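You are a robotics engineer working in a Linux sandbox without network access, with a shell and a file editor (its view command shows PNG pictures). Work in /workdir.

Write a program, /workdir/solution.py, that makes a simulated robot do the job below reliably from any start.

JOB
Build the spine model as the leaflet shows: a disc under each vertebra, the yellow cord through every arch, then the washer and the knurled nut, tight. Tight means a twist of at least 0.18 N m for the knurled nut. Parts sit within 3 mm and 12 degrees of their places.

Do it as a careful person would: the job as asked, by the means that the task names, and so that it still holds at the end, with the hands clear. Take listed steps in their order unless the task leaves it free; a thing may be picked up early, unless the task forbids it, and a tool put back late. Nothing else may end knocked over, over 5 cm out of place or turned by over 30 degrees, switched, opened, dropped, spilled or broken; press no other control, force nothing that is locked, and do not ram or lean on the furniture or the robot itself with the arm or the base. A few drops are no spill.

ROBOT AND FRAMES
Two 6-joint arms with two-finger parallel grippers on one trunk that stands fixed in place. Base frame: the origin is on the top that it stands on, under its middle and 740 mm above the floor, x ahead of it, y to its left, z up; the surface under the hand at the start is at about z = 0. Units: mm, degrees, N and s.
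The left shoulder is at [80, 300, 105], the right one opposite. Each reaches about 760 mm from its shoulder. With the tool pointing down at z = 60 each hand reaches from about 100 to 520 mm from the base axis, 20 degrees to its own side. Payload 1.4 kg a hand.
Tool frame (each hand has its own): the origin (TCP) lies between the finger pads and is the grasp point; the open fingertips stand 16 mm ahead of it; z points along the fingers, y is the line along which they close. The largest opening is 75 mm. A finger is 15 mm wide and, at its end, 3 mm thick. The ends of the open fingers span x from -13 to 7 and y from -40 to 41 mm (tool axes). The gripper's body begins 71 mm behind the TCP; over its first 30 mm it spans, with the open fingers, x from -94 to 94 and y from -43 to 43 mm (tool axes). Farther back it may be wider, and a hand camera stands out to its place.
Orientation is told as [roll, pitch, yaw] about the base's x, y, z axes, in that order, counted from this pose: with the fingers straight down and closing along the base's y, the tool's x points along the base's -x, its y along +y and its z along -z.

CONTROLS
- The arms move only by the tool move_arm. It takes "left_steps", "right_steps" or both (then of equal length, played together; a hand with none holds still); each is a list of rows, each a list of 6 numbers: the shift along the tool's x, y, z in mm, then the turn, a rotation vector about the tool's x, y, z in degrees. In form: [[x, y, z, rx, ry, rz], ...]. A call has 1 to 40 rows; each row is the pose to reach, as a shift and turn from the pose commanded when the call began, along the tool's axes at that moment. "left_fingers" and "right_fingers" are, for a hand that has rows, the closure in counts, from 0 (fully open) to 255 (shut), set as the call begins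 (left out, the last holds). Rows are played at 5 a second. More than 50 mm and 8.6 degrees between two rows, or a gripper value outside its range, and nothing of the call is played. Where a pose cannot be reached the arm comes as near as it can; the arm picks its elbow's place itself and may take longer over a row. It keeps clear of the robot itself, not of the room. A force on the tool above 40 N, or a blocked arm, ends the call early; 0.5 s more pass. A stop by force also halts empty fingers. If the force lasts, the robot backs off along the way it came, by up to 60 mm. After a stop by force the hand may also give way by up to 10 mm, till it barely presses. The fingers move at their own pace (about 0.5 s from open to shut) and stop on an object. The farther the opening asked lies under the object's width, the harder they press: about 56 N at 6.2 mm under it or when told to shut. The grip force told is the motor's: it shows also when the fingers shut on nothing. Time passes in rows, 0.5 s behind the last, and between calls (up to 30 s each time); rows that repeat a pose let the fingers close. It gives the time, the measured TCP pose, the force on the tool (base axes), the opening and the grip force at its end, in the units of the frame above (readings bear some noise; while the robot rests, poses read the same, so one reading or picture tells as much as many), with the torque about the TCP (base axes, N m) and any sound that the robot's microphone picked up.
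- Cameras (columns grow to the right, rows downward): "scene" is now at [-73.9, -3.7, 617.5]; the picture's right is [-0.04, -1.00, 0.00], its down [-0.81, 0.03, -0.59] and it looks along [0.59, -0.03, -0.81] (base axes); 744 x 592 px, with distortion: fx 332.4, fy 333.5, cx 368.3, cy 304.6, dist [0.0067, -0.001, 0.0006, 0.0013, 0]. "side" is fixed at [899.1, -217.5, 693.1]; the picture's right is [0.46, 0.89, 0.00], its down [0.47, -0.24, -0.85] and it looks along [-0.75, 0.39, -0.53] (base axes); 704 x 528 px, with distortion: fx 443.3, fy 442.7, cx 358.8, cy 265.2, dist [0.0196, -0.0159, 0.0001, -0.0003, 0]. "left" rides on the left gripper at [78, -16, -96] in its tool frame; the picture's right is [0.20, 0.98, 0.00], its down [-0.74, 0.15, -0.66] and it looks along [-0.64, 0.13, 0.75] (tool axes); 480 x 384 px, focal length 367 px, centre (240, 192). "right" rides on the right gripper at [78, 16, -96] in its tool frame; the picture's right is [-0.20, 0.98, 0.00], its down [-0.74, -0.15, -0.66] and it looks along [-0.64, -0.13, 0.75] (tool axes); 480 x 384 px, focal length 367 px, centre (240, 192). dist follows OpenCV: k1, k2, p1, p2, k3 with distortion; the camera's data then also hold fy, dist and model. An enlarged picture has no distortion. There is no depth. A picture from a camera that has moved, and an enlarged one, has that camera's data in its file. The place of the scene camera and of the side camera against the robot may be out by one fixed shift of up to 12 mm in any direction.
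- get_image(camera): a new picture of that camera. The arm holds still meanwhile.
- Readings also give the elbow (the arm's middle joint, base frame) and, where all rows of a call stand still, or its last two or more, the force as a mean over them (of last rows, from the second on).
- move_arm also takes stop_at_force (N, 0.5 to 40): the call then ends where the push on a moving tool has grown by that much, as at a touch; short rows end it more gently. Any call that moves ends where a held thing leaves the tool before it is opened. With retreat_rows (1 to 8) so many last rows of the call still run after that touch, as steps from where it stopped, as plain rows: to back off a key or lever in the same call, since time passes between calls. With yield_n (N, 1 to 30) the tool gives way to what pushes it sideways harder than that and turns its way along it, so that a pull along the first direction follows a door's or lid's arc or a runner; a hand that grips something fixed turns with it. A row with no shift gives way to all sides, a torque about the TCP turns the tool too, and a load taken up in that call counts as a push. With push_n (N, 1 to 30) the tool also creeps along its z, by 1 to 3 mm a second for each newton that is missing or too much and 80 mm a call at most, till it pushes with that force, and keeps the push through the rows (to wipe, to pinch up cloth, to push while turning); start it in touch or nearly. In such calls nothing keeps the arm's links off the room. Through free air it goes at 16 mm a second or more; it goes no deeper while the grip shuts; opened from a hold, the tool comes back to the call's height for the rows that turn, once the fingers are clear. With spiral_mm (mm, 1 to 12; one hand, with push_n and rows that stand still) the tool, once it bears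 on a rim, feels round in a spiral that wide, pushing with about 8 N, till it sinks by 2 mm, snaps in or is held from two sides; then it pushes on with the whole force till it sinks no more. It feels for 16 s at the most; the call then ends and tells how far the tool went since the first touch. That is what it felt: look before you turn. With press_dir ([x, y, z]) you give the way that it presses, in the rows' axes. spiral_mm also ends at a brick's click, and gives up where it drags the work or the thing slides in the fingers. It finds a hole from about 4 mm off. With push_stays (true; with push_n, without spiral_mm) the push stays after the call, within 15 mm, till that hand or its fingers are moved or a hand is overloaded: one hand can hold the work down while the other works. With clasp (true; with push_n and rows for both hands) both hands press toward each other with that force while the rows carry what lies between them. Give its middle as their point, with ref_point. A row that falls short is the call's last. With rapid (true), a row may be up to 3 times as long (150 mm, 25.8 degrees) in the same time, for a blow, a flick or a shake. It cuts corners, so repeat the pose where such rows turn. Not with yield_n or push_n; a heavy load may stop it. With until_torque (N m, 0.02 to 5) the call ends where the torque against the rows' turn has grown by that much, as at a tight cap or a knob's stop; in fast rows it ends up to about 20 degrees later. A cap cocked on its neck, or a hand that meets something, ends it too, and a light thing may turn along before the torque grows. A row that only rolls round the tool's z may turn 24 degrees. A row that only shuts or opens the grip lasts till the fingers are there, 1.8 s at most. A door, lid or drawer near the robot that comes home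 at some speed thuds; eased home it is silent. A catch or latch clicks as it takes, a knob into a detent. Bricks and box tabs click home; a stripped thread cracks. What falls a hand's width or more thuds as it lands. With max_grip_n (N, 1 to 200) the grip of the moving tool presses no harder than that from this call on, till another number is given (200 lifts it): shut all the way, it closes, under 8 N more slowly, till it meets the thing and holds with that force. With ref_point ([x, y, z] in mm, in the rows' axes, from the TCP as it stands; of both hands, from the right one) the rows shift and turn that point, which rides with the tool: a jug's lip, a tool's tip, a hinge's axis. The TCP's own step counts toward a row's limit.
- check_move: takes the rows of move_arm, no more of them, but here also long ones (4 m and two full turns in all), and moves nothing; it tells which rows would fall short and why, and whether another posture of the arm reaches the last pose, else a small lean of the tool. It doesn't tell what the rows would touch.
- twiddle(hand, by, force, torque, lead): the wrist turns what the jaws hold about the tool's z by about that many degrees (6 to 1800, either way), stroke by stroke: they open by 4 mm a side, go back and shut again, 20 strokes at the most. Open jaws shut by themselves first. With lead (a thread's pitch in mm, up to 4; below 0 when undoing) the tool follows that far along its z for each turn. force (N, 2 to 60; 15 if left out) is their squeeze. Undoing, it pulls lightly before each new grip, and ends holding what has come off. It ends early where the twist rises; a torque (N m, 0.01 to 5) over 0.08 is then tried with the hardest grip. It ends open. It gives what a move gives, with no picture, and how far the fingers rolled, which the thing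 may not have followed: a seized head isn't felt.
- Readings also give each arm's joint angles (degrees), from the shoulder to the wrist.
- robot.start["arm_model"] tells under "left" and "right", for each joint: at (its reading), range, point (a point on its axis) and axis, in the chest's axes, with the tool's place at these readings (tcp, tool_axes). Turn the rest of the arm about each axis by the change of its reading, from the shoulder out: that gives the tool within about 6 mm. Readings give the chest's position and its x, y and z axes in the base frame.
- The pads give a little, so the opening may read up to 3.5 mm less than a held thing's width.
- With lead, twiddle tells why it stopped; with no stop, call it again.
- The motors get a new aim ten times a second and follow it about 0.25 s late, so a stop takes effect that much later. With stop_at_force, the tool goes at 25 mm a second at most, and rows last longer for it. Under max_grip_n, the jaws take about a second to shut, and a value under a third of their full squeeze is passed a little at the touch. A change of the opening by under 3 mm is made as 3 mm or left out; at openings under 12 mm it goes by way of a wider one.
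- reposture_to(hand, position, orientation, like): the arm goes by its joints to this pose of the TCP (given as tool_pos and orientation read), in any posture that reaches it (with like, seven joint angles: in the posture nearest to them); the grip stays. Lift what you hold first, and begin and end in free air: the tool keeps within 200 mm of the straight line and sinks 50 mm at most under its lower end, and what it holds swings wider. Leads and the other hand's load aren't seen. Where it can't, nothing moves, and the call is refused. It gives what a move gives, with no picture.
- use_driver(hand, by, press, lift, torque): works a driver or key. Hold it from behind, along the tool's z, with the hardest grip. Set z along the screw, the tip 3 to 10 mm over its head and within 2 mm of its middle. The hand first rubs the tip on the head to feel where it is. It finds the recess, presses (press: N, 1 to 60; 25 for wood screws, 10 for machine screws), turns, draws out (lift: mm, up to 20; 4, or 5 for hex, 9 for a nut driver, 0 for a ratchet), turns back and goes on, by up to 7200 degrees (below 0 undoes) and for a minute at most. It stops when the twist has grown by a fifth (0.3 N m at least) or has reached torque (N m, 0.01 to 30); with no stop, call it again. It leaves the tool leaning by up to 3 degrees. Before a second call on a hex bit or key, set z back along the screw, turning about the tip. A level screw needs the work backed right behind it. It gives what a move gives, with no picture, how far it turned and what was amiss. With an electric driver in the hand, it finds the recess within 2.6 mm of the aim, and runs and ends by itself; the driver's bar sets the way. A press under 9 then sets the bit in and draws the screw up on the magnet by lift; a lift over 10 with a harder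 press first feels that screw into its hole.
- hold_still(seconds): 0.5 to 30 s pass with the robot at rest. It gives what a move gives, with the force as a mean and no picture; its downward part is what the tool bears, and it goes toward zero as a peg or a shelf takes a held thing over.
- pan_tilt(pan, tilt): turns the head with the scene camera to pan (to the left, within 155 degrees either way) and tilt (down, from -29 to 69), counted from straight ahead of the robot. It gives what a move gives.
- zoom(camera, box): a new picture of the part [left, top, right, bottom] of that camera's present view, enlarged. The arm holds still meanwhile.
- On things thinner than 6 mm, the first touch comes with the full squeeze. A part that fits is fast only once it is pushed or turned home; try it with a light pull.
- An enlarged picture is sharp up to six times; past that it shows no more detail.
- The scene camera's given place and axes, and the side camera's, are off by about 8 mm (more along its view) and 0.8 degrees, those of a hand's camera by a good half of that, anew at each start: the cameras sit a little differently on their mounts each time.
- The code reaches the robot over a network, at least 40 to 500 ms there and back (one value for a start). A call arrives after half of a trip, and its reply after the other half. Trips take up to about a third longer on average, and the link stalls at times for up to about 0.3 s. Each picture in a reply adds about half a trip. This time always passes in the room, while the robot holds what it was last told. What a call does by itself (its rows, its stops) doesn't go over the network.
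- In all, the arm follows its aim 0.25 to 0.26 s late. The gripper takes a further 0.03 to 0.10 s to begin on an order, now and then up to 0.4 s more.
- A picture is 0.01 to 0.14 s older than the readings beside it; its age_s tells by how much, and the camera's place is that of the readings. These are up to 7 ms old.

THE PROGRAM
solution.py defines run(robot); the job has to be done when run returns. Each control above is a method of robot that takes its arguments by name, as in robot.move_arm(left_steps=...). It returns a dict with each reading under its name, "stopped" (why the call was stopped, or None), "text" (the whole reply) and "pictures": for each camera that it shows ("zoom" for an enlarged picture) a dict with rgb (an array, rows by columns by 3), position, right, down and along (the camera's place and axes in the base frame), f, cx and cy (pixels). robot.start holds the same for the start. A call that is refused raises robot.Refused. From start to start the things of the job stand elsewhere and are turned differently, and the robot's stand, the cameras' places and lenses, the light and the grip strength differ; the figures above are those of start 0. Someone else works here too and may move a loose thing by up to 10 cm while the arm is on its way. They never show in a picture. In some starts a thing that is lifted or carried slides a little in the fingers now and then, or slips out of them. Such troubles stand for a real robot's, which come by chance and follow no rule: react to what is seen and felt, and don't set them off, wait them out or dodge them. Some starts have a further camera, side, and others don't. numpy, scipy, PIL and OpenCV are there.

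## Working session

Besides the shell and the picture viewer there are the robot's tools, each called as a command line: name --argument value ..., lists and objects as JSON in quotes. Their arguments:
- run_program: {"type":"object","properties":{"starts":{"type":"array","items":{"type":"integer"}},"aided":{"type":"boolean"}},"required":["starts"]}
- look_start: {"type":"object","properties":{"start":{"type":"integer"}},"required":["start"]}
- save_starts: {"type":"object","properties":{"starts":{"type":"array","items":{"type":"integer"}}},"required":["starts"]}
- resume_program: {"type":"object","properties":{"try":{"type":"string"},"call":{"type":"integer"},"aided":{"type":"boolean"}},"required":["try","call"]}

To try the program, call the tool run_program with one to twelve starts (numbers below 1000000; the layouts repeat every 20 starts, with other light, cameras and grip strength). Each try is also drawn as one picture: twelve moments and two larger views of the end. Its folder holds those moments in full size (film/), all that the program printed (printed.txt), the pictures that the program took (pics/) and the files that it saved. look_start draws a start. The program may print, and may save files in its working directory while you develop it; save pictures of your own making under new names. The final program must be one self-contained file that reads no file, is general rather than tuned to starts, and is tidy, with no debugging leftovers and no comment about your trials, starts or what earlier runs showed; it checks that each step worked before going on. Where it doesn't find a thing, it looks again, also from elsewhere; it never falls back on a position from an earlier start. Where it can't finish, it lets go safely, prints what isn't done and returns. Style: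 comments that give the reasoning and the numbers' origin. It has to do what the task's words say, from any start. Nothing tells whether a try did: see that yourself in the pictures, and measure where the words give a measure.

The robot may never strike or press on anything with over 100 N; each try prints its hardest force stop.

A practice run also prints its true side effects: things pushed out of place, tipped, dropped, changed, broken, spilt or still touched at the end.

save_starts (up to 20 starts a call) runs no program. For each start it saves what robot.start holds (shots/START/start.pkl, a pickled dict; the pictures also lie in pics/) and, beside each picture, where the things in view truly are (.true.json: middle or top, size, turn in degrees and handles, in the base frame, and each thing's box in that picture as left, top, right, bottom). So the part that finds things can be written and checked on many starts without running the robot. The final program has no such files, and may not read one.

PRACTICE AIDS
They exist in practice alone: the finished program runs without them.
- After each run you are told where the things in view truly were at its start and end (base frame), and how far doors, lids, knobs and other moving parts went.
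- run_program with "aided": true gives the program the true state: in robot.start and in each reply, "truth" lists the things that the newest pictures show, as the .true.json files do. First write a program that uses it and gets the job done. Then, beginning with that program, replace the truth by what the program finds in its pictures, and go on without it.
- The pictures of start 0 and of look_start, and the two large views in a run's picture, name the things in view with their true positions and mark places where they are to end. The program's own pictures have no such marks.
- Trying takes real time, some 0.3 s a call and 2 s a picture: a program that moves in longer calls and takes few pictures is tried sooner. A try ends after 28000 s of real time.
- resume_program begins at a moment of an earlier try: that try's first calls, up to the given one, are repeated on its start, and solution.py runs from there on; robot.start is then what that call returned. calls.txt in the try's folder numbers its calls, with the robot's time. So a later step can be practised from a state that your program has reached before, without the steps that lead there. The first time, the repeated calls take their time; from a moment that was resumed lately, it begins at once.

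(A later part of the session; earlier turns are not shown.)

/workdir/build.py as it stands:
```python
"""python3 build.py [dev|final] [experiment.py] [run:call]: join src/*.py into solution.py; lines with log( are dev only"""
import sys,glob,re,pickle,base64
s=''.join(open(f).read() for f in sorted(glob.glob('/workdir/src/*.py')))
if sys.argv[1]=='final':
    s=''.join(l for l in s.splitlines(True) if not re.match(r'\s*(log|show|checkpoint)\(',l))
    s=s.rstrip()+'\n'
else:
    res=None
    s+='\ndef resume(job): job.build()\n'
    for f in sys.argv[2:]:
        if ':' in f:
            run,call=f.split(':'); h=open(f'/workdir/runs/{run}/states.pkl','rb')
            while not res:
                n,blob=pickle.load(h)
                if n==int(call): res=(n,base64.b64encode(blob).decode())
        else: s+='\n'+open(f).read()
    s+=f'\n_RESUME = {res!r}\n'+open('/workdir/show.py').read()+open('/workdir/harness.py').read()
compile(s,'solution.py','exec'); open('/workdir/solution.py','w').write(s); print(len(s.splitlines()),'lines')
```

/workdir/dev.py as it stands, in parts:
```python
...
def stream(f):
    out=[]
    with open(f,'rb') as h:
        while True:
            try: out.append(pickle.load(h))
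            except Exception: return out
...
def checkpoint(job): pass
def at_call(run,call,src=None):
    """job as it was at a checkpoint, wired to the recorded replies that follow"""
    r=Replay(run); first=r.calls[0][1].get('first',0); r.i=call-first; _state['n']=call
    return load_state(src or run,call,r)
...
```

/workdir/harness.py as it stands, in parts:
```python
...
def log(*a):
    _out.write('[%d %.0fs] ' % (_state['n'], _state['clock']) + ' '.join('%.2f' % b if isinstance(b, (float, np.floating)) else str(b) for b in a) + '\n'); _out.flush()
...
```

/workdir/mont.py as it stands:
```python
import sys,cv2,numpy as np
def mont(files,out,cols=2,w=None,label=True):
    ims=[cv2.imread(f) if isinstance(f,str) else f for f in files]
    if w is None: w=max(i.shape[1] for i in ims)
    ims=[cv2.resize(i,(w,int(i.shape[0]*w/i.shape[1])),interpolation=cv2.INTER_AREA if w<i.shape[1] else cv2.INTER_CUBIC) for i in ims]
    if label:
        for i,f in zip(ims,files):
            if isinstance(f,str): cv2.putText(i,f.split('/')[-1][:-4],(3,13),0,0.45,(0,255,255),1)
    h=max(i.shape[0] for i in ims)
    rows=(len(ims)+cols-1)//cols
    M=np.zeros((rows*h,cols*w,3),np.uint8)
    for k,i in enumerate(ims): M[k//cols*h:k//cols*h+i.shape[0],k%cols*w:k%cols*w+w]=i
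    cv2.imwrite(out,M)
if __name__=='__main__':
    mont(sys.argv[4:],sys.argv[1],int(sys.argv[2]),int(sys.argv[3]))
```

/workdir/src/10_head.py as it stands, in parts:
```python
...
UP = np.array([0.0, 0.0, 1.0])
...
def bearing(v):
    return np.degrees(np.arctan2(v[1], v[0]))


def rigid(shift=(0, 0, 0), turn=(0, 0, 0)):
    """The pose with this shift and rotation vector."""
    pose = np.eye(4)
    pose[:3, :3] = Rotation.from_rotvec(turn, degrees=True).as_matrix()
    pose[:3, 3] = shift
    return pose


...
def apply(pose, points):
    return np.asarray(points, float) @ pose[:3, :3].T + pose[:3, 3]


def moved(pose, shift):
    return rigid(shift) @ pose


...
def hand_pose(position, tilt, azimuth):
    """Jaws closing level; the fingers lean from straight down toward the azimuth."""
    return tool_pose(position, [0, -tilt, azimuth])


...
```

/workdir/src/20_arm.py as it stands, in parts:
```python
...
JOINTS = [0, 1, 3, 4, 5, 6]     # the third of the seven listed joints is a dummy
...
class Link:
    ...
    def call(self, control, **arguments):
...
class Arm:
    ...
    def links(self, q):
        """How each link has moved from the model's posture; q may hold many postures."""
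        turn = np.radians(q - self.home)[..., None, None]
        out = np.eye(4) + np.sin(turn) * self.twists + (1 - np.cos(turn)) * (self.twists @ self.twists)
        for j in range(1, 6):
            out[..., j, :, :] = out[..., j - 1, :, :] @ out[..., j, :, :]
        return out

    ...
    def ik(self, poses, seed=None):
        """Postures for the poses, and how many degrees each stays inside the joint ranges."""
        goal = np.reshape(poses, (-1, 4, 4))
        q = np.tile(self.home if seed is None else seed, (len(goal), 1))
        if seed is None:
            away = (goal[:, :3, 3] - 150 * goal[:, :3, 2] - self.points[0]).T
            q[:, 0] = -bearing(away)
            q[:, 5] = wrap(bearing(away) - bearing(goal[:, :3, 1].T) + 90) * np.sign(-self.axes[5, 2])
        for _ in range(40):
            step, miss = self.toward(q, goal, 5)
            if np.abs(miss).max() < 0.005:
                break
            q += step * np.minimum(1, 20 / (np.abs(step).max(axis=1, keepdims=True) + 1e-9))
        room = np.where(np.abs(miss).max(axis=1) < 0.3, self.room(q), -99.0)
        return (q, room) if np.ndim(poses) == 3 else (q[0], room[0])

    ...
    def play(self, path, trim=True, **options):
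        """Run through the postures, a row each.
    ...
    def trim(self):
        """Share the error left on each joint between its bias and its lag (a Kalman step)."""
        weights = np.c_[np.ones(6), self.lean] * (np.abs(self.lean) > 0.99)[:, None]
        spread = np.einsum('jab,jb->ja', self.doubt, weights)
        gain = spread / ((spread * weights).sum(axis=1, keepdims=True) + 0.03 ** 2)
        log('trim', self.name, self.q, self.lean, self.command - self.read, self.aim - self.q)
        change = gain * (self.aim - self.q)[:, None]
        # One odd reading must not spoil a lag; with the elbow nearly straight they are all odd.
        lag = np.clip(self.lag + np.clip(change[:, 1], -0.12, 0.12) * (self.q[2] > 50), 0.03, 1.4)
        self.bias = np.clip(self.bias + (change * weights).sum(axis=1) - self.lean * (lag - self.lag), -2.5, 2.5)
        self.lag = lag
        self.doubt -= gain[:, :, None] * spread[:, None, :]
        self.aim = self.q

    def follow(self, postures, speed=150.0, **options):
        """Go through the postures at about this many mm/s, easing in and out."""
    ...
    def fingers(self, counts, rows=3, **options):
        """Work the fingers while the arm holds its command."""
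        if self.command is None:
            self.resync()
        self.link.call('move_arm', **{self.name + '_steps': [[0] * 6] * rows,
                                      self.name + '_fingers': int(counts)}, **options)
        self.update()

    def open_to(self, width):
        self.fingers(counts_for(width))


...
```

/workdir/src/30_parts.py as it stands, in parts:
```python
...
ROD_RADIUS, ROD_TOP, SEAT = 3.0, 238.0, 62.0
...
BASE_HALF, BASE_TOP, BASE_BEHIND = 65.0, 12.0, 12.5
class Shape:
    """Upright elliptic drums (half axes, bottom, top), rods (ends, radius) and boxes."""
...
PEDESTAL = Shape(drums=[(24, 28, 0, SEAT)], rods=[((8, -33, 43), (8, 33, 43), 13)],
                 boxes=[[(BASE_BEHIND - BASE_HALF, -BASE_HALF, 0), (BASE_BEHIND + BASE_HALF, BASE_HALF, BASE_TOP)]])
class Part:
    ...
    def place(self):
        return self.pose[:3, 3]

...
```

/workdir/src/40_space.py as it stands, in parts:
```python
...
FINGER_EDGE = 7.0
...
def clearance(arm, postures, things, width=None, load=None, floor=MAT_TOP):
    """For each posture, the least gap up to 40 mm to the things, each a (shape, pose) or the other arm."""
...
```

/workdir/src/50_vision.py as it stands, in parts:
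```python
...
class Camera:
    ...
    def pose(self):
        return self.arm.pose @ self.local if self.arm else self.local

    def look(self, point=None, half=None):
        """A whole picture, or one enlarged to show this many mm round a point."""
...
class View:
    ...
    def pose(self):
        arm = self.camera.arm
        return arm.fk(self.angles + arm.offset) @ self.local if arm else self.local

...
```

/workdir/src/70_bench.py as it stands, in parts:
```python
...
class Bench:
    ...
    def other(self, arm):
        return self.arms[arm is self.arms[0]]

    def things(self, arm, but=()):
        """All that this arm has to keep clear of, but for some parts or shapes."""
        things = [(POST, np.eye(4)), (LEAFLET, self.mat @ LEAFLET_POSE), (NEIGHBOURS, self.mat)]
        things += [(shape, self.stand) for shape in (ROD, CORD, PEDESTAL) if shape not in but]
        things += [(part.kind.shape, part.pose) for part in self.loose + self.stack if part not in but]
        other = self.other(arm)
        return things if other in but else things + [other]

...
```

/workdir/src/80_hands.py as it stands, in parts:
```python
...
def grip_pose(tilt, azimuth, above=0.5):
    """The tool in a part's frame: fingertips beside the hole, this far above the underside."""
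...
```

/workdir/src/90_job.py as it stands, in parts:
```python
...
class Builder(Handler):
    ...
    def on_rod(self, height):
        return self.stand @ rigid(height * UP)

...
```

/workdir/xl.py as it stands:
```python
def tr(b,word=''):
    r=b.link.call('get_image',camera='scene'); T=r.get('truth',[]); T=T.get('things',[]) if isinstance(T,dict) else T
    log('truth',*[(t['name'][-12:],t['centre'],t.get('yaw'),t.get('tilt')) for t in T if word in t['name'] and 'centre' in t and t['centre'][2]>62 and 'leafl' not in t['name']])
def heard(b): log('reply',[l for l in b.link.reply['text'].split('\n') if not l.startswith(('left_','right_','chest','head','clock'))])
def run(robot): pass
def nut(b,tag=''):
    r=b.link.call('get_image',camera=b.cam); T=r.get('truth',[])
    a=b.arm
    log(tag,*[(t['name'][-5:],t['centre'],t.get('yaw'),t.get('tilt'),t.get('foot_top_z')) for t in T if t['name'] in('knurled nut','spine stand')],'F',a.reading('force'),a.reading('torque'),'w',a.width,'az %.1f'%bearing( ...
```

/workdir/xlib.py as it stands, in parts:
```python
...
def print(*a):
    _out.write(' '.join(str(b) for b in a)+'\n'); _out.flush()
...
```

resume_program --try "025_start3" --call 611 --aided true

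```text
start 3: the program ran to its end; ended at 1175 s after 44 calls; force stops 0; side effects: sp nut is still touched; picture: runs/026_start3/film.png
truly, at the start (base frame, mm): spine stand middle [294.0, 6.0, 129.0], turned -82.0 degrees; spinal disc middle [267.0, 107.0, 14.0], turned 101.0 degrees; purple vertebra middle [431.0, -187.0, 22.0], turned -72.0 degrees; spinal disc middle [311.0, 236.0, 14.0], turned -82.0 degrees; blue vertebra middle [351.0, 136.0, 22.0], turned -92.0 degrees; spinal disc middle [434.0, 169.0, 14.0], turned 12.0 degrees; green vertebra middle [263.0, -139.0, 22.0], turned -77.0 degrees; spinal disc middle [235.0, -239.0, 14.0], turned -82.0 degrees; orange vertebra middle [215.0, 206.0, 22.0], turned -90.0 degrees; spinal disc middle [324.0, -224.0, 14.0], turned -82.0 degrees; red vertebra middle [370.0, -109.0, 22.0], turned -88.0 degrees; thick washer middle [415.0, 99.0, 12.0], turned -82.0 degrees; knurled nut middle [435.0, -40.0, 18.0], turned -82.0 degrees; muscle stimulator middle [330.0, -374.0, 59.0], turned 6.0 degrees; blue shorts middle [455.0, 449.0, 33.0], its own corners (two of the hem, then the upper outer ends) [[507.0, 446.0, 1.0], [487.0, 564.0, 1.0], [378.0, 565.0, 5.0], [369.0, 414.0, 3.0]], the middle of its top edge [429.0, 525.0, 1.0], 19% lying open; green lead middle [468.0, -447.0, 13.0]
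truly, at the end (base frame, mm): spine stand middle [293.0, 7.0, 129.0], turned -84.0 degrees; spinal disc middle [281.0, 6.0, 107.0], turned 120.0 degrees; purple vertebra middle [307.0, 9.0, 91.0], turned -83.0 degrees; spinal disc middle [281.0, 6.0, 76.0], turned -76.0 degrees; blue vertebra middle [306.0, 10.0, 122.0], turned -79.0 degrees; spinal disc middle [281.0, 5.0, 138.0], turned -12.0 degrees; green vertebra middle [307.0, 8.0, 153.0], turned -84.0 degrees; spinal disc middle [281.0, 6.0, 200.0], turned -6.0 degrees; orange vertebra middle [307.0, 8.0, 184.0], turned -84.0 degrees; spinal disc middle [281.0, 6.0, 169.0], turned -5.0 degrees; red vertebra middle [307.0, 9.0, 215.0], turned -84.0 degrees; thick washer middle [280.0, 6.0, 229.0], turned -128.0 degrees; knurled nut middle [281.0, 5.0, 238.0], turned -118.0 degrees; spine model board middle [312.0, 9.0, 5.0], turned -82.0 degrees; spine model leaflet middle [587.0, 21.0, 133.0], turned -84.0 degrees; blue shorts middle [455.0, 449.0, 33.0], its own corners (two of the hem, then the upper outer ends) [[507.0, 446.0, 1.0], [487.0, 564.0, 1.0], [378.0, 565.0, 5.0], [369.0, 414.0, 3.0]], the middle of its top edge [429.0, 525.0, 1.0], 19% lying open
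```

```bash
cd /workdir && ./o | sed 's/, \[10.0, 248.0\]//; s/\.0\([],]\)/\1/g' | cut -c1-250
```

```text
[617 1136s] checkpoint
[618 1138s] free 77 [0.6, 0.3, 0] [-0.01, 0.02, 0.05] [ 0.22 -0.48  0.62 -1.03  0.43  0.6 ]
[619 1140s] free 74 [0.8, -0.3, 0.7] [-0.01, 0.01, 0.02] [ 0.27 -0.58  0.61 -0.69  0.74  0.16]
[620 1141s] free 71 [1.1, 0.2, 1.2] [-0.05, 0.01, 0.05] [ 0.38 -0.61  0.71 -0.93  0.67  0.52]
[621 1142s] free 68 [0.7, 0.6, 1] [-0.01, 0.05, 0.03] [ 0.23 -0.49  0.46 -0.64  0.47  0.36]
[622 1144s] free 65 [1.4, -0.4, 0.6] [-0.04, 0.04, 0.05] [ 0.29 -0.64  0.5  -0.59  0.59  0.19]
[623 1145s] free 62 [1.5, 0.5, 1.2] [-0.01, 0.02, 0.01] [ 0.43 -0.66  0.8  -0.86  0.99  0.66]
[627 1152s] grip ('stand', [293, 7, 129], -83, 0) ('d nut', [281, 6, 238], -101, 0, [231, 246]) F [1.7, -0.5, -0.3] [0.03, 0.02, 0.08] w 26.80 az 80.0 [278.82   0.24 246.89]
[627 1152s] 51.90
[628 1152s] checkpoint
[630 1154s] to 77 ('stand', [293, 7, 129], -83, 0) ('d nut', [281, 6, 238], -104, 0, [231, 246]) F [1.8, -1.5, 0.1] [-0.02, 0.1, 0.15] w 26.80 az 77.2 [278.56   0.26 246.82]
[630 1154s] [ 0.43 -0.71  0.61 -0.88  0.94  0.44] []
[632 1156s] to 74 ('stand', [293, 7, 129], -83, 0) ('d nut', [281, 6, 238], -107, 0, [231, 246]) F [1.1, -0.4, -0.4] [0.02, -0.01, 0.11] w 26.80 az 74.1 [278.38   0.31 246.86]
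[632 1156s] [ 0.37 -0.77  0.84 -1.24  0.78  0.48] []
[634 1157s] to 71 ('stand', [293, 7, 129], -83, 0) ('d nut', [281, 6, 238], -109, 0, [231, 246]) F [1.2, -2.1, 1.4] [0.03, 0.02, 0.14] w 26.80 az 71.2 [278.18   0.4  246.75]
[634 1157s] [ 0.45 -0.66  0.53 -0.78  0.96  0.4 ] []
[636 1159s] to 68 ('stand', [293, 7, 129], -83, 0) ('d nut', [281, 6, 238], -112, 0, [231, 246]) F [0.3, -0.8, -1] [0, 0.06, 0.16] w 26.80 az 67.9 [278.08   0.38 246.68]
[636 1159s] [ 0.31 -0.51  0.32 -0.54  0.56  0.28] []
[638 1161s] to 65 ('stand', [293, 7, 129], -83, 0) ('d nut', [281, 6, 238], -114, 0, [231, 246]) F [1, -0.6, 0.3] [-0.08, 0, 0.11] w 26.80 az 64.9 [277.68   0.93 247.09]
[638 1161s] [ 0.16 -0.66  0.67 -1.    0.45  0.44] []
[640 1162s] to 62 ('stand', [293, 7, 129], -83, 0) ('d nut', [281, 6, 238], -114, 0, [231, 246]) F [1.8, -0.7, 0.2] [-0.04, -0.08, 0.09] w 26.70 az 62.4 [277.56   1.33 246.84]
[640 1162s] [ 0.43 -0.68  0.47 -0.56  1.16  0.64] []
[642 1164s] to 59 ('stand', [293, 7, 129], -83, 0) ('d nut', [281, 6, 238], -114, 0, [231, 246]) F [2.6, 1.7, 1.4] [-0.01, 0.25, 0.32] w 26.70 az 59.0 [277.75   1.88 246.83]
[642 1164s] [ 0.18 -0.78  0.55 -0.56  0.53  0.4 ] []
[644 1166s] to 56 ('stand', [293, 7, 129], -83, 0) ('d nut', [281, 6, 238], -115, 0, [231, 246]) F [3.9, 2.3, -0.3] [-0.01, -0.01, 0.09] w 26.40 az 56.2 [277.97   2.15 246.79]
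[644 1166s] [ 0.37 -0.74  0.31 -0.12  0.85  0.28] []
[646 1167s] to 53 ('stand', [293, 7, 129], -83, 0) ('d nut', [281, 6, 238], -115, 0, [231, 246]) F [4.2, 3, 0.1] [-0.11, 0.2, 0.09] w 26.30 az 53.4 [277.63   2.57 247.04]
[646 1167s] [ 0.41 -0.72  0.29 -0.03  1.12  0.53] []
[648 1169s] to 50 ('stand', [293, 7, 129], -84, 0) ('d nut', [281, 6, 238], -115, 0, [231, 246]) F [3.2, 1.1, -0.8] [0.02, 0.09, 0] w 25.70 az 49.7 [277.39   2.4  247.09]
[648 1169s] [ 0.05  0.44 -0.74  0.96  0.12 -0.  ] []
[650 1171s] to 47 ('stand', [293, 7, 129], -84, 0) ('d nut', [281, 6, 238], -115, 0, [231, 246]) F [1.2, 1.4, 0.2] [0, -0.2, -0.03] w 25.40 az 46.8 [276.69   1.98 246.91]
[650 1171s] [ 0.12  0.48 -0.57  0.83  0.3  -0.14] []
[652 1172s] to 44 ('stand', [293, 7, 129], -84, 0) ('d nut', [281, 6, 238], -115, 0, [231, 246]) F [3.4, 0.7, -0.4] [0.05, 0.2, 0.18] w 25.20 az 44.5 [276.13   1.87 246.98]
[652 1172s] [ 0.42  0.78 -0.88  1.09  1.21  0.35] []
[654 1174s] to 41 ('stand', [293, 7, 129], -84, 0) ('d nut', [281, 5, 238], -118, 0, [231, 246]) F [2.4, -0.3, 0.6] [0.03, 0.04, 0.2] w 25.10 az 41.6 [275.73   1.79 246.86]
[654 1174s] [ 0.38  0.83 -0.85  0.94  1.22  0.48] []
[655 1174s] checkpoint
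[655 1174s] cpu 0.53
```

```bash
cd /workdir && cat > xa.py <<'E'
def arc(b,arm,centre,azs,tilt=72,deep=6):
    poses=[]
    for a in azs:
        p=hand_pose(0*UP,tilt,a)
        poses.append(moved(p,centre+5*UP-apply(p,[FINGER_EDGE,0,deep])))
    return arm.ik(np.array(poses))
E
cat > x6.py <<'E'
def resume(b):
    arm=b.arm; centre=b.centre
    tip=b.on_rod(ROD_TOP-12)[:3,3]
    for T in (0.3,0.3,0.45,0.6,0.8):
        try: arm.follow(arc(b,arm,centre,np.arange(78,19,-2))[0],60,trim=False,until_torque=T)
        except Trouble as t: log(t)
        nut(b,'T %.2f'%T)
        arm.open_to(46); nut(b,'open')
        arm.follow(arc(b,arm,centre,np.linspace(bearing(arm.pose[:3,2]),88,10))[0],190)
        arm.follow(arc(b,arm,centre,[84,80])[0],190)
        checkpoint(b)
        arm.fingers(255,7); nut(b,'grip')
    b.eyes[arm].look(tip,35)
E
python3 build.py dev xl.py xa.py x6.py 026_start3:628
```

```text
1766 lines
```

resume_program --try "026_start3" --call 628 --aided true

```text
start 3: the program ran to its end; ended at 1226 s after 45 calls; force stops 0; side effects: sp nut is still touched; picture: runs/027_start3/film.png
truly, at the start (base frame, mm): spine stand middle [294.0, 6.0, 129.0], turned -82.0 degrees; spinal disc middle [267.0, 107.0, 14.0], turned 101.0 degrees; purple vertebra middle [431.0, -187.0, 22.0], turned -72.0 degrees; spinal disc middle [311.0, 236.0, 14.0], turned -82.0 degrees; blue vertebra middle [351.0, 136.0, 22.0], turned -92.0 degrees; spinal disc middle [434.0, 169.0, 14.0], turned 12.0 degrees; green vertebra middle [263.0, -139.0, 22.0], turned -77.0 degrees; spinal disc middle [235.0, -239.0, 14.0], turned -82.0 degrees; orange vertebra middle [215.0, 206.0, 22.0], turned -90.0 degrees; spinal disc middle [324.0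, -224.0, 14.0], turned -82.0 degrees; red vertebra middle [370.0, -109.0, 22.0], turned -88.0 degrees; thick washer middle [415.0, 99.0, 12.0], turned -82.0 degrees; knurled nut middle [435.0, -40.0, 18.0], turned -82.0 degrees; muscle stimulator middle [330.0, -374.0, 59.0], turned 6.0 degrees; blue shorts middle [455.0, 449.0, 33.0], its own corners (two of the hem, then the upper outer ends) [[507.0, 446.0, 1.0], [487.0, 564.0, 1.0], [378.0, 565.0, 5.0], [369.0, 414.0, 3.0]], the middle of its top edge [429.0, 525.0, 1.0], 19% lying open; green lead middle [468.0, -447.0, 13.0]
truly, at the end (base frame, mm): spine stand middle [281.0, 4.0, 129.0], turned -98.0 degrees; spinal disc middle [270.0, 6.0, 107.0], turned 106.0 degrees; purple vertebra middle [296.0, 2.0, 91.0], turned -97.0 degrees; spinal disc middle [270.0, 6.0, 76.0], turned -90.0 degrees; blue vertebra middle [295.0, 4.0, 122.0], turned -93.0 degrees; spinal disc middle [270.0, 5.0, 138.0], turned -26.0 degrees; green vertebra middle [296.0, 1.0, 153.0], turned -98.0 degrees; spinal disc middle [270.0, 6.0, 200.0], turned -20.0 degrees; orange vertebra middle [295.0, 2.0, 184.0], turned -98.0 degrees; spinal disc middle [270.0, 6.0, 169.0], turned -19.0 degrees; red vertebra middle [295.0, 2.0, 215.0], turned -98.0 degrees; thick washer middle [269.0, 6.0, 229.0], turned -142.0 degrees; knurled nut middle [269.0, 5.0, 238.0], turned -163.0 degrees; spine model board middle [312.0, 9.0, 5.0], turned -82.0 degrees; blue shorts middle [455.0, 449.0, 33.0], its own corners (two of the hem, then the upper outer ends) [[507.0, 446.0, 1.0], [487.0, 564.0, 1.0], [378.0, 565.0, 5.0], [369.0, 414.0, 3.0]], the middle of its top edge [429.0, 525.0, 1.0], 19% lying open; spine model leaflet middle [587.0, 21.0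, 133.0], turned -84.0 degrees
```

```bash
cd /workdir && ./o | sed 's/, \[10.0, 248.0\]//; s/\.0\([],]\)/\1/g' | cut -c1-250; python3 -c "
from dev import *
C=stream('runs/027_start3/replay.pkl')
for c in C:
  if 'until_torque' in c[1]: print(len(c[1]['right_steps']),[l for l in c[2]['text'].split('\n') if not l.startswith(('left','chest','head','right_j','right_e','right j'))])"
```

```text
[630 1161s] the right arm stopped: stopped in row 20 (right hand): the torque grew by the amount asked; the commanded pose is now the measured one
[631 1161s] T 0.30 ('stand', [293, 7, 129], -83, 0) ('d nut', [281, 6, 238], -118, 0, [231, 246]) F [-2, -2, 0.3] [0.17, -0.03, -0.02] w 25.10 az 41.6 [276.69   1.23 246.63]
[633 1163s] open ('stand', [293, 7, 129], -83, 0) ('d nut', [281, 6, 238], -118, 0, [231, 246]) F [-0.6, -0.1, 0.2] [0, -0.03, 0.01] w 46.10 az 41.6 [276.62   1.24 246.65]
[635 1167s] checkpoint
[637 1170s] grip ('stand', [293, 7, 129], -83, 0) ('d nut', [281, 6, 238], -118, 0, [231, 246]) F [0.6, -0.6, -0.5] [-0.05, -0.18, 0.04] w 25.60 az 79.9 [278.85   1.02 246.82]
[639 1172s] the right arm stopped: stopped in row 3 (right hand): the torque grew by the amount asked; the commanded pose is now the measured one
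[640 1172s] T 0.30 ('stand', [293, 7, 129], -84, 0) ('d nut', [281, 6, 238], -120, 0, [231, 246]) F [1, -0.7, 0.1] [0.14, 0.1, 0.19] w 25.50 az 78.6 [279.32   0.25 246.28]
[642 1174s] open ('stand', [293, 7, 129], -84, 0) ('d nut', [281, 6, 238], -120, 0, [231, 246]) F [0.4, -1.1, 0.7] [0.01, 0.01, -0.01] w 46.50 az 78.6 [279.42   0.37 246.38]
[644 1178s] checkpoint
[646 1180s] grip ('stand', [293, 7, 129], -84, 0) ('d nut', [281, 6, 238], -120, 0, [231, 246]) F [2.1, -1.3, 3.4] [-0.13, -0.04, 0.12] w 25.40 az 79.7 [278.58   1.51 247.42]
[648 1185s] the right arm stopped: stopped in row 9 (right hand): the torque grew by the amount asked; the commanded pose is now the measured one
[649 1185s] T 0.45 ('stand', [292, 6, 129], -85, 0) ('d nut', [280, 5, 238], -135, 0, [231, 246]) F [1.7, 0, -0.3] [0.25, 0.2, 0.3] w 25.40 az 65.0 [276.79   0.38 247.32]
[651 1187s] open ('stand', [292, 6, 129], -85, 0) ('d nut', [280, 5, 238], -135, 0, [231, 246]) F [0.5, 0, 0.5] [-0.04, 0, -0.03] w 46.30 az 65.0 [276.66   0.43 247.35]
[653 1191s] checkpoint
[655 1193s] grip ('stand', [292, 6, 129], -85, 0) ('d nut', [280, 5, 238], -135, 0, [231, 246]) F [1.7, 0, 0.4] [0.05, -0.12, 0.02] w 26.30 az 80.0 [277.8    0.31 247.45]
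[657 1198s] the right arm stopped: stopped in row 9 (right hand): the torque grew by the amount asked; the commanded pose is now the measured one
[658 1198s] T 0.60 ('stand', [291, 6, 129], -86, 0) ('d nut', [279, 5, 238], -138, 0, [231, 246]) F [0.2, -2.2, 0.7] [0.26, 0.08, 0.03] w 25.00 az 64.8 [276.04  -0.56 247.38]
[660 1200s] open ('stand', [291, 5, 129], -86, 0) ('d nut', [279, 4, 238], -138, 0, [231, 246]) F [0.3, 0.3, 0] [0.03, -0.03, -0.02] w 47.10 az 64.8 [275.99  -0.53 247.38]
[662 1203s] checkpoint
[664 1206s] grip ('stand', [291, 5, 129], -86, 0) ('d nut', [279, 4, 238], -138, 0, [231, 246]) F [1.1, 0, 1] [0.02, -0.03, -0.01] w 26.50 az 79.9 [277.52   0.99 247.38]
[666 1216s] T 0.80 ('stand', [281, 4, 129], -98, 0) ('d nut', [269, 5, 238], -163, 0, [231, 246]) F [-1.8, -2.5, -0.4] [-0.18, 0.07, 0.32] w 26.70 az 22.1 [271.03   5.25 247.23]
[668 1218s] open ('stand', [281, 4, 129], -98, 0) ('d nut', [269, 5, 238], -163, 0, [231, 246]) F [-0.4, -2.4, 0.2] [-0.03, 0.01, 0.05] w 46.50 az 20.6 [273.48   3.07 249.38]
[670 1223s] checkpoint
[672 1225s] grip ('stand', [281, 4, 129], -98, 0) ('d nut', [269, 5, 238], -163, 0, [231, 246]) F [-1.3, 0.3, 1.3] [-0.27, -0.21, 0.04] w 25.20 az 81.8 [271.28   2.75 246.99]
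[673 1225s] cpu 0.61
29 ['clock: 1160.2', 'right_tool_pos: [278.3, 0.1, 248.8]', 'right_orientation: [17.6, -72.4, 21.6]', 'right_force: [-2.2, -2.3, 0.5]', 'right_torque: [0.21, -0.04, 0.01]', 'right_width: 25.1', 'right_grasp_force: 43.2', 'stopped in row 20 (right hand): the torque grew by the amount asked; the commanded pose is now the measured one']
28 ['clock: 1171.3', 'right_tool_pos: [280.6, -1.4, 246.6]', 'right_orientation: [12.0, -72.3, 64.1]', 'right_force: [0.3, -0.8, 0.0]', 'right_torque: [0.11, 0.24, 0.11]', 'right_width: 25.5', 'right_grasp_force: 51.7', 'stopped in row 3 (right hand): the torque grew by the amount asked; the commanded pose is now the measured one']
29 ['clock: 1184.4', 'right_tool_pos: [278.3, -1.1, 248.6]', 'right_orientation: [12.2, -72.6, 50.2]', 'right_force: [-0.2, -0.4, 0.9]', 'right_torque: [-0.02, -0.01, 0.16]', 'right_width: 25.4', 'right_grasp_force: 52.1', 'stopped in row 9 (right hand): the torque grew by the amount asked; the commanded pose is now the measured one']
29 ['clock: 1196.8', 'right_tool_pos: [277.5, -2.0, 248.7]', 'right_orientation: [13.9, -72.5, 48.2]', 'right_force: [0.0, -3.2, 0.8]', 'right_torque: [0.09, -0.13, 0.04]', 'right_width: 25.0', 'right_grasp_force: 52.1', 'stopped in row 9 (right hand): the torque grew by the amount asked; the commanded pose is now the measured one']
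28 ['clock: 1216.0', 'right_tool_pos: [273.1, 4.1, 249.6]', 'right_orientation: [13.0, -71.4, 6.8]', 'right_force: [-1.8, -2.5, -0.4]', 'right_torque: [-0.18, 0.07, 0.32]', 'right_width: 26.7', 'right_grasp_force: 52.4']
```

```bash
cd /workdir && cat > x6.py <<'E'
def resume(b):
    arm=b.arm; centre=b.centre
    def mean(n=4):
        R=[b.link.call('hold_still',seconds=0.5) for _ in range(n)]
        T=np.array([r['right_torque'] for r in R]); F=np.array([r['right_force'] for r in R])
        log('   Tz',T[:,2],'mean',T.mean(0),'F',F.mean(0),[r['right_grasp_force'] for r in R], arm.command-arm.read)
    mean(); log(b.link.reply['text'])
    arm.fingers(255,7); nut(b,'grip'); mean()
    for a in np.arange(78,49,-2):
        arm.play(arc(b,arm,centre,[a])[0],trim=False); mean(); nut(b,'to %d'%a)
E
python3 build.py dev xl.py xa.py x6.py 027_start3:644
```

```text
1763 lines
```

resume_program --try "027_start3" --call 644 --aided true

```text
start 3: the program ran to its end; ended at 1282 s after 100 calls; force stops 0; side effects: sp nut is still touched; picture: runs/028_start3/film.png
truly, at the start (base frame, mm): spine stand middle [294.0, 6.0, 129.0], turned -82.0 degrees; spinal disc middle [267.0, 107.0, 14.0], turned 101.0 degrees; purple vertebra middle [431.0, -187.0, 22.0], turned -72.0 degrees; spinal disc middle [311.0, 236.0, 14.0], turned -82.0 degrees; blue vertebra middle [351.0, 136.0, 22.0], turned -92.0 degrees; spinal disc middle [434.0, 169.0, 14.0], turned 12.0 degrees; green vertebra middle [263.0, -139.0, 22.0], turned -77.0 degrees; spinal disc middle [235.0, -239.0, 14.0], turned -82.0 degrees; orange vertebra middle [215.0, 206.0, 22.0], turned -90.0 degrees; spinal disc middle [324.0, -224.0, 14.0], turned -82.0 degrees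; red vertebra middle [370.0, -109.0, 22.0], turned -88.0 degrees; thick washer middle [415.0, 99.0, 12.0], turned -82.0 degrees; knurled nut middle [435.0, -40.0, 18.0], turned -82.0 degrees; muscle stimulator middle [330.0, -374.0, 59.0], turned 6.0 degrees; blue shorts middle [455.0, 449.0, 33.0], its own corners (two of the hem, then the upper outer ends) [[507.0, 446.0, 1.0], [487.0, 564.0, 1.0], [378.0, 565.0, 5.0], [369.0, 414.0, 3.0]], the middle of its top edge [429.0, 525.0, 1.0], 19% lying open; green lead middle [468.0, -447.0, 13.0]
truly, at the end (base frame, mm): spine stand middle [286.0, 5.0, 129.0], turned -93.0 degrees; spinal disc middle [274.0, 6.0, 107.0], turned 111.0 degrees; purple vertebra middle [300.0, 5.0, 92.0], turned -92.0 degrees; spinal disc middle [274.0, 6.0, 76.0], turned -85.0 degrees; blue vertebra middle [300.0, 7.0, 122.0], turned -88.0 degrees; spinal disc middle [274.0, 6.0, 138.0], turned -21.0 degrees; green vertebra middle [301.0, 4.0, 153.0], turned -93.0 degrees; spinal disc middle [274.0, 6.0, 200.0], turned -15.0 degrees; orange vertebra middle [300.0, 5.0, 184.0], turned -93.0 degrees; spinal disc middle [274.0, 6.0, 169.0], turned -14.0 degrees; red vertebra middle [300.0, 5.0, 215.0], turned -93.0 degrees; thick washer middle [273.0, 7.0, 229.0], turned -137.0 degrees; knurled nut middle [274.0, 6.0, 238.0], turned -150.0 degrees; spine model board middle [312.0, 10.0, 5.0], turned -82.0 degrees; blue shorts middle [455.0, 449.0, 33.0], its own corners (two of the hem, then the upper outer ends) [[507.0, 446.0, 1.0], [487.0, 564.0, 1.0], [378.0, 565.0, 5.0], [369.0, 414.0, 3.0]], the middle of its top edge [429.0, 525.0, 1.0], 19% lying open; spine model leaflet middle [587.0, 21.0, 133.0], turned -84.0 degrees
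```

```bash
cd /workdir && ./o | sed 's/, \[10.0, 248.0\]//; s/, \[231.0, 246.0\]//; s/\.0\([],]\)/\1/g' | grep -v -e '^left' -e '^chest'| cut -c1-200
```

```text
[648 1182s]    Tz [0.03 0.05 0.03 0.05] mean [-0.03  0.02  0.04] F [1.6  0.65 1.17] [0, 0, 0.2, 0] [ 0.14 -0.78  0.5  -0.56  0.52  0.37]
[648 1182s] clock: 1182.3
right_tool_pos: [279.5, 0, 247.6]
right_orientation: [11.8, -72.2, 65.7]
right_force: [1.7, 1.2, 1.1]
right_mean force: [1.82, 0.39, 1.21]
right_torque: [-0.03, 0.02, 0.05]
right_width: 46.5
right_grasp_force: 0.0
right_joint angles: [39.2, -20.5, 0, 120.9, 11.5, 53.3, -9.8]
right_elbow: [4.1, -346, 351.9]
head pan, tilt: [1.6, 50.9]
[650 1185s] grip ('stand', [293, 7, 129], -84, 0) ('d nut', [281, 6, 238], -120, 0) F [2.4, -2, 2] [0.23, 0.18, 0.24] w 25.40 az 79.6 [278.51   1.47 247.39]
[654 1190s]    Tz [0.08 0.03 0.04 0.06] mean [-0.05 -0.09  0.05] F [ 0.47 -1.7   1.4 ] [52.4, 51.9, 51.7, 52.1] [-0.   -0.63  0.36 -0.36 -0.09 -0.13]
[659 1196s]    Tz [0.16 0.13 0.07 0.21] mean [ 0.01 -0.1   0.14] F [ 1.6  -0.9   0.93] [51.9, 51.6, 52.6, 51.7] [ 0.24 -0.8   0.3   0.01  0.85  0.46]
[660 1196s] to 78 ('stand', [293, 7, 129], -84, 0) ('d nut', [281, 6, 238], -123, 0) F [2.7, -0.9, 1] [0.11, 0.15, 0.21] w 25.20 az 78.2 [278.7    1.33 247.38]
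[665 1202s]    Tz [0.21 0.11 0.29 0.21] mean [0.1  0.05 0.2 ] F [ 1.83 -1.5   1.32] [52.2, 51.7, 52, 52.3] [ 0.37 -0.78  0.26  0.03  1.1   0.23]
[666 1202s] to 76 ('stand', [293, 7, 129], -84, 0) ('d nut', [281, 6, 238], -125, 0) F [2.9, -3.2, 1.7] [0.23, 0.2, 0.21] w 25.20 az 76.3 [278.34   1.12 247.37]
[671 1208s]    Tz [0.17 0.16 0.17 0.17] mean [0.24 0.22 0.17] F [ 2.   -1.85  1.4 ] [52, 51.7, 51.9, 51.7] [ 0.49 -0.74  0.46 -0.55  1.3   0.03]
[672 1208s] to 74 ('stand', [292, 6, 129], -85, 0) ('d nut', [280, 5, 238], -127, 0) F [1.9, -1.5, 0.8] [0.3, 0.19, 0.17] w 25.20 az 74.5 [277.48   0.4  247.36]
[677 1214s]    Tz [0.13 0.16 0.16 0.15] mean [-0.03 -0.02  0.15] F [ 1.38 -1.23  1.  ] [52.3, 51.8, 51.8, 52.1] [ 0.6  -0.51  0.23 -0.43  1.48 -0.21]
[678 1214s] to 72 ('stand', [291, 6, 129], -86, 0) ('d nut', [279, 5, 238], -129, 0) F [2.1, -1.4, 1.6] [-0.04, 0.02, 0.15] w 25.10 az 72.5 [276.78  -0.18 247.41]
[683 1220s]    Tz [0.19 0.15 0.14 0.16] mean [ 0.07 -0.02  0.16] F [ 0.38 -2.23  1.1 ] [52, 52.4, 51.8, 52.2] [ 0.73 -0.56  0.47 -0.89  2.03  0.2 ]
[684 1220s] to 70 ('stand', [290, 5, 129], -87, 0) ('d nut', [278, 4, 238], -130, 0) F [1.2, -0.8, 1.7] [0.01, 0.07, 0.16] w 25.10 az 71.0 [275.98  -0.24 247.72]
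[689 1226s]    Tz [0.18 0.15 0.22 0.17] mean [-0.01  0.06  0.18] F [ 1.25 -1.1   1.95] [51.9, 51.8, 52.2, 52.2] [ 0.83 -0.54  0.52 -1.03  2.39  0.42]
[690 1226s] to 68 ('stand', [290, 5, 129], -87, 0) ('d nut', [278, 4, 238], -132, 0) F [0.8, -1.5, 2.7] [-0.04, 0.03, 0.17] w 25.10 az 69.3 [275.43  -0.35 247.6 ]
[695 1233s]    Tz [0.18 0.19 0.2  0.2 ] mean [ 0.12 -0.05  0.19] F [-0.22 -3.3   1.  ] [52.1, 51.6, 51.6, 52.3] [ 0.59 -0.23  0.32 -1.12  1.93  0.31]
[696 1233s] to 66 ('stand', [289, 4, 129], -88, 0) ('d nut', [277, 4, 238], -134, 0) F [-0.4, -2.9, 0.8] [0.13, -0.05, 0.2] w 25.10 az 67.0 [274.35  -0.81 247.32]
[701 1239s]    Tz [0.21 0.16 0.2  0.19] mean [ 0.13 -0.03  0.19] F [-0.05 -3.    1.1 ] [51.7, 52, 51.8, 52] [ 0.71 -0.28  0.48 -1.33  2.32  0.59]
[702 1239s] to 64 ('stand', [289, 4, 129], -89, 0) ('d nut', [277, 4, 238], -136, 0) F [-0.5, -2.5, 1.8] [0.14, -0.04, 0.19] w 25.10 az 65.4 [274.1   -0.72 247.49]
[707 1245s]    Tz [0.11 0.15 0.17 0.21] mean [ 0.12 -0.02  0.16] F [-0.62 -2.58  1.5 ] [51.8, 52.9, 51.9, 51.6] [ 0.45 -0.17  0.5  -1.48  2.01  0.65]
[708 1245s] to 62 ('stand', [288, 4, 129], -90, 0) ('d nut', [276, 4, 238], -138, 0) F [-0.3, -2.5, 2.1] [0.09, -0.01, 0.21] w 25.10 az 63.3 [273.22  -0.5  247.66]
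[713 1251s]    Tz [0.2  0.24 0.18 0.2 ] mean [ 0.04 -0.03  0.21] F [-0.65 -3.52  2.  ] [52.2, 52, 51.8, 52] [ 0.46 -0.02  0.36 -1.44  1.97  0.5 ]
[714 1251s] to 60 ('stand', [288, 4, 129], -90, 0) ('d nut', [276, 4, 238], -140, 0) F [-0.3, -2.8, 1.4] [0.07, -0.04, 0.2] w 25.10 az 61.2 [272.97  -0.85 247.45]
[719 1257s]    Tz [0.19 0.23 0.2  0.2 ] mean [-0.03  0.07  0.21] F [-0.32 -2.55  1.4 ] [52.5, 51.5, 52.1, 51.9] [ 0.39  0.19  0.18 -1.38  1.95  0.56]
[720 1257s] to 58 ('stand', [288, 3, 129], -90, 0) ('d nut', [276, 3, 238], -142, 0) F [-0.2, -1.8, 0.7] [-0.04, 0.05, 0.2] w 25.10 az 59.3 [272.3   -1.1  247.45]
[725 1263s]    Tz [0.22 0.16 0.24 0.24] mean [ 0.03 -0.03  0.21] F [-0.88 -3.02  1.12] [52.5, 52.3, 51.7, 51.9] [ 0.55  0.12  0.31 -1.52  2.39  0.67]
[726 1263s] to 56 ('stand', [288, 4, 129], -90, 0) ('d nut', [276, 4, 238], -144, 0) F [-0.2, -2.9, 0.7] [0.02, -0.02, 0.24] w 25.10 az 57.6 [272.31  -0.7  247.78]
[731 1270s]    Tz [-0.01  0.1   0.11  0.09] mean [-0.02  0.01  0.07] F [-1.7  -2.52  1.32] [52, 51.9, 51.9, 51.6] [ 0.44  0.18  0.27 -1.51  2.13  0.53]
[732 1270s] to 54 ('stand', [287, 4, 129], -91, 0) ('d nut', [275, 4, 238], -146, 0) F [-0.9, -1.1, 0.3] [-0.06, 0.01, 0.09] w 25.20 az 55.4 [272.13  -0.73 247.7 ]
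[737 1276s]    Tz [0.22 0.21 0.14 0.21] mean [0.   0.03 0.2 ] F [-1.17 -3.8   1.  ] [51.8, 52.2, 51.5, 51.9] [ 0.31  0.87 -0.32 -1.09  2.2   0.56]
[738 1276s] to 52 ('stand', [287, 4, 129], -91, 0) ('d nut', [275, 4, 238], -148, 0) F [-1, -3.7, 1.6] [-0.05, 0.1, 0.21] w 25.10 az 53.6 [271.35  -0.18 247.72]
[743 1282s]    Tz [ 0.01  0.01 -0.03  0.  ] mean [ 0.03 -0.07 -0.  ] F [-4.45 -5.25  0.55] [52.1, 51.3, 52.2, 52] [ 0.17  1.13 -0.85 -0.25  2.07  0.39]
[744 1282s] to 50 ('stand', [286, 5, 129], -93, 0) ('d nut', [274, 6, 238], -150, 0) F [-4.6, -4.8, 0] [-0.01, -0.06, 0] w 25.10 az 51.6 [271.51   1.31 247.67]
[744 1282s] cpu 0.81
```

```bash
cd /workdir && cat > /tmp/t9.py <<'E'
import sys,re; sys.path.insert(0,'/workdir')
from dev import *
b=at_call('027_start3',644); arm=b.arms[1]
C=stream('runs/028_start3/replay.pkl'); first=C[0][1]['first']
def jac(arm,q):
    L=arm.links(q); now=L[5]@arm.tool
    ax=np.einsum('jab,jb->ja',L[:,:3,:3],arm.axes); pts=np.einsum('jab,jb->ja',L[:,:3,:3],arm.points)+L[:,:3,3]
    return np.c_[np.cross(ax,now[:3,3]-pts)/1000,ax]
X=[];Y=[]
for l in open('runs/028_start3/out.txt'):
    if 'Tz' not in l: continue
    n=int(l[1:l.index(' ')]); dq=np.array(re.findall(r'\[([^\[]*)\]',l)[-1].split(),float)
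    R=[C[k-first][2] for k in range(n-3,n+1)]
    w=np.r_[np.mean([r['right_mean force'] for r in R],0),np.mean([r['right_torque'] for r in R],0)]
    q=np.array(R[-1]['right_joint angles'])[JOINTS]
    tau=-jac(arm,q)@w; print(dq,tau); X.append(dq);Y.append(tau)
X=np.array(X);Y=np.array(Y)
for j in range(6): print(j,np.polyfit(np.radians(X[:,j]),Y[:,j],1),np.corrcoef(X[:,j],Y[:,j])[0,1])
print(arm.points,arm.axes,arm.tool)
E
python3 /tmp/t9.py
```

```text
[ 0.14 -0.78  0.5  -0.56  0.52  0.37] [ 0.32  0.14  0.58  0.32 -0.14  0.06]
[-0.   -0.63  0.36 -0.36 -0.09 -0.13] [ 0.46  0.54  0.58  0.24 -0.12  0.15]
[ 0.24 -0.8   0.3   0.01  0.85  0.46] [ 0.64  0.37  0.65  0.38 -0.19  0.22]
[ 0.37 -0.78  0.26  0.03  1.1   0.23] [ 0.62  0.38  0.58  0.29 -0.08  0.08]
[ 0.49 -0.74  0.46 -0.55  1.3   0.03] [ 0.78  0.4   0.58  0.27 -0.09 -0.13]
[ 0.6  -0.51  0.23 -0.43  1.48 -0.21] [ 0.58  0.49  0.7   0.32 -0.14  0.15]
[ 0.73 -0.56  0.47 -0.89  2.03  0.2 ] [ 0.56  0.61  0.43  0.14 -0.08  0.11]
[ 0.83 -0.54  0.52 -1.03  2.39  0.42] [ 0.53  0.51  0.72  0.31 -0.09  0.08]
[ 0.59 -0.23  0.32 -1.12  1.93  0.31] [ 0.48  0.79  0.29  0.02 -0.01  0.11]
[ 0.71 -0.28  0.48 -1.33  2.32  0.59] [ 0.45  0.87  0.45  0.1  -0.01  0.08]
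[ 0.45 -0.17  0.5  -1.48  2.01  0.65] [0.27 0.95 0.49 0.1  0.04 0.04]
[ 0.46 -0.02  0.36 -1.44  1.97  0.5 ] [0.34 1.17 0.77 0.18 0.01 0.12]
[ 0.39  0.19  0.18 -1.38  1.95  0.56] [0.27 0.86 0.72 0.18 0.02 0.07]
[ 0.55  0.12  0.31 -1.52  2.39  0.67] [ 0.21  0.93  0.35 -0.03  0.03  0.12]
[ 0.44  0.18  0.27 -1.51  2.13  0.53] [ 0.01  0.81  0.24 -0.11  0.03  0.04]
[ 0.31  0.87 -0.32 -1.09  2.2   0.56] [ 0.16  0.72 -0.06 -0.29  0.02  0.08]
[ 0.17  1.13 -0.85 -0.25  2.07  0.39] [-0.31  0.95 -0.58 -0.7   0.08  0.03]
0 [22.13  0.21] 0.3252351987570833
1 [18.81  0.74] 0.6839722218251717
2 [47.08  0.23] 0.8461616477651386
3 [5.12 0.18] 0.17978416160164815
4 [ 4.52 -0.18] 0.7074677075281313
5 [-0.09  0.08] -0.005583356186106952
[[  59.9 -300.    64.2]
 [  79.9 -299.8  105.1]
 [ 195.5 -298.7  342.5]
 [ 447.1 -296.4  360.3]
 [ 485.  -296.1  285.5]
 [ 444.8 -296.1  251.1]] [[ 0.    0.    1.  ]
 [-0.01  1.    0.  ]
 [-0.01  1.    0.  ]
 [-0.01  1.    0.  ]
 [-1.   -0.01  0.02]
 [-0.02  0.01 -1.  ]] [[  -1.      0.01   -0.02  398.  ]
 [   0.01    1.      0.01 -294.4 ]
 [   0.02    0.01   -1.    121.  ]
 [   0.      0.      0.      1.  ]]
```

```bash
cd /workdir && python3 - <<'E'
f='src/20_arm.py'; s=open(f).read()
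s=s.replace("q[:, 0] = -bearing(away)\n","q[:, 0] = bearing(away) * np.sign(self.axes[0, 2])\n")
open(f,'w').write(s)
E
cat > /tmp/t10.py <<'E'
import sys,re,time; sys.path.insert(0,'/workdir')
from dev import *
b=at_call('027_start3',644)
print([a.axes.round(1).tolist() for a in b.arms])
def jac(arm,q,pt):
    L=arm.links(q)
    ax=np.einsum('jab,jb->ja',L[:,:3,:3],arm.axes); pts=np.einsum('jab,jb->ja',L[:,:3,:3],arm.points)+L[:,:3,3]
    return np.cross(ax,pt-pts)/1000
exec(open('xa.py').read())
for foot,yaw in (([280,8],8),([255,-35],0),([348,80],0),([330,20],180)):
  b.stand=rigid([*foot,10],yaw*UP)
  for k,p in enumerate(b.stack): p.pose=rigid([*foot,p.place[2]],yaw*UP)
  for turner in b.arms:
    arm=b.other(turner)
    az=np.arange(-180,180,4.); q,room=arc(b,turner,np.r_[foot,231],az); az=az[room>5]
    az=np.sort(az*-turner.side)[-13:]*-turner.side
    q=arc(b,turner,np.r_[foot,231],az[[0]])[0][0]; turner.read=q-turner.offset
    res=[]
    for e in (0,90,180,270):
      for off in (-30,-15,0,15,30):
        spot=apply(b.stand@rigid((BASE_BEHIND,0,BASE_TOP),e*UP),[52,off,0])
        W=[(t,a) for t in (0,10,20,30,40) for a in range(0,360,15)]
        poses=np.array([rigid(spot)@grip_pose(t,a,0) for t,a in W])
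        Q,room=arm.ik(poses); ok=room>8
        if not ok.any(): continue
        g=clearance(arm,Q[ok],b.things(arm,[PEDESTAL])+[(Shape(PEDESTAL.drums,[((8, -33, 43), (8, 33, 43), 13)]),b.stand)],0)
        k=np.argmax(g); res.append((e,off,np.array(W)[ok][k].tolist(),round(g[k]),(jac(arm,Q[ok][k],spot)@[0,0,1000]).round().tolist()))
    print(foot,yaw,'holder',arm.name,az[[0,-1]]); [print('   ',r) for r in res if r[3]>6]
E
python3 /tmp/t10.py
```

```text
[[[0.0, 0.0, -1.0], [0.0, 1.0, 0.0], [0.0, 1.0, 0.0], [0.0, 1.0, 0.0], [1.0, -0.0, -0.0], [0.0, 0.0, 1.0]], [[0.0, 0.0, 1.0], [-0.0, 1.0, 0.0], [-0.0, 1.0, 0.0], [-0.0, 1.0, 0.0], [-1.0, -0.0, 0.0], [-0.0, 0.0, -1.0]]]
[280, 8] 8 holder right [ -68. -116.]
[280, 8] 8 holder left [ 68. 116.]
[255, -35] 0 holder right [ -76. -124.]
[255, -35] 0 holder left [ 64. 112.]
[348, 80] 0 holder right [ -52. -100.]
[348, 80] 0 holder left [ 68. 116.]
[330, 20] 180 holder right [ -60. -108.]
[330, 20] 180 holder left [ 68. 116.]
    (180, 30, [0, 75], 7, [0.0, -376.0, -258.0, -14.0, -43.0, -0.0])
```

```bash
cd /workdir && sed -i 's/for r in res if r\[3\]>6\]/for r in sorted(res,key=lambda r:-r[3])[:5]]/; s/k=np.argmax(g); res.append((/k=np.argmax(g); gg=[round(clearance(arm,Q[ok][k][None],[t],0)[0]) for t in b.things(arm,[PEDESTAL])]; res.append((/; s/.round().tolist()))$/.round().tolist(),gg))/' /tmp/t10.py && python3 /tmp/t10.py | head -14
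```

```text
[[[0.0, 0.0, -1.0], [0.0, 1.0, 0.0], [0.0, 1.0, 0.0], [0.0, 1.0, 0.0], [1.0, -0.0, -0.0], [0.0, 0.0, 1.0]], [[0.0, 0.0, 1.0], [-0.0, 1.0, 0.0], [-0.0, 1.0, 0.0], [-0.0, 1.0, 0.0], [-1.0, -0.0, 0.0], [-0.0, 0.0, -1.0]]]
[280, 8] 8 holder right [ -68. -116.]
    (270, -30, [40, 75], 4, [0.0, -307.0, -335.0, -110.0, -34.0, -0.0], [13, 13, 13, 13, 13, 13, 13, 13, 4, 5, 6, 13, 13, 13, 13, 13, 13])
    (180, 30, [40, 45], 0, [0.0, -309.0, -348.0, -123.0, 15.0, -0.0], [13, 13, 13, 13, 13, 13, 11, 10, 0, 1, 3, 13, 13, 13, 13, 13, 13])
    (270, -15, [40, 90], -1, [0.0, -315.0, -310.0, -83.0, -55.0, -0.0], [13, 13, 13, 13, 13, 13, 10, 12, 0, 2, 3, 13, 13, 13, 13, 13, 13])
    (270, 0, [40, 120], -2, [0.0, -324.0, -246.0, -10.0, -78.0, -0.0], [13, 13, 13, 13, 13, 13, 5, 12, -2, 3, 1, 13, 13, 13, 13, 13, 13])
    (180, -30, [40, 15], -4, [0.0, -350.0, -304.0, -73.0, 60.0, -0.0], [13, 13, 13, 13, 13, 13, 7, 5, -4, -4, -2, 13, 13, 13, 13, 13, 13])
[280, 8] 8 holder left [ 68. 116.]
    (90, 30, [40, 300], 4, [0.0, -291.0, -351.0, -124.0, -12.0, 0.0], [13, 13, 13, 13, 13, 13, 13, 13, 4, 6, 6, 13, 13, 13, 13, 13, 13])
    (180, -30, [40, 330], 0, [0.0, -298.0, -333.0, -107.0, 37.0, 0.0], [13, 13, 13, 13, 13, 13, 11, 10, 0, 1, 3, 13, 13, 13, 13, 13, 10])
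    (90, 15, [40, 285], -1, [0.0, -297.0, -334.0, -107.0, -36.0, 0.0], [13, 13, 13, 13, 13, 13, 10, 12, 0, 3, 3, 13, 13, 13, 13, 13, 13])
    (90, 0, [40, 255], -2, [0.0, -300.0, -275.0, -44.0, -72.0, 0.0], [13, 13, 13, 13, 13, 13, 5, 12, -2, 3, 1, 13, 13, 13, 13, 13, 13])
    (90, -30, [40, 255], -4, [0.0, -318.0, -269.0, -36.0, -74.0, 0.0], [13, 13, 13, 13, 13, 13, 1, 13, -4, 13, 0, 13, 12, 13, 13, 13, 13])
[255, -35] 0 holder right [ -76. -124.]
```

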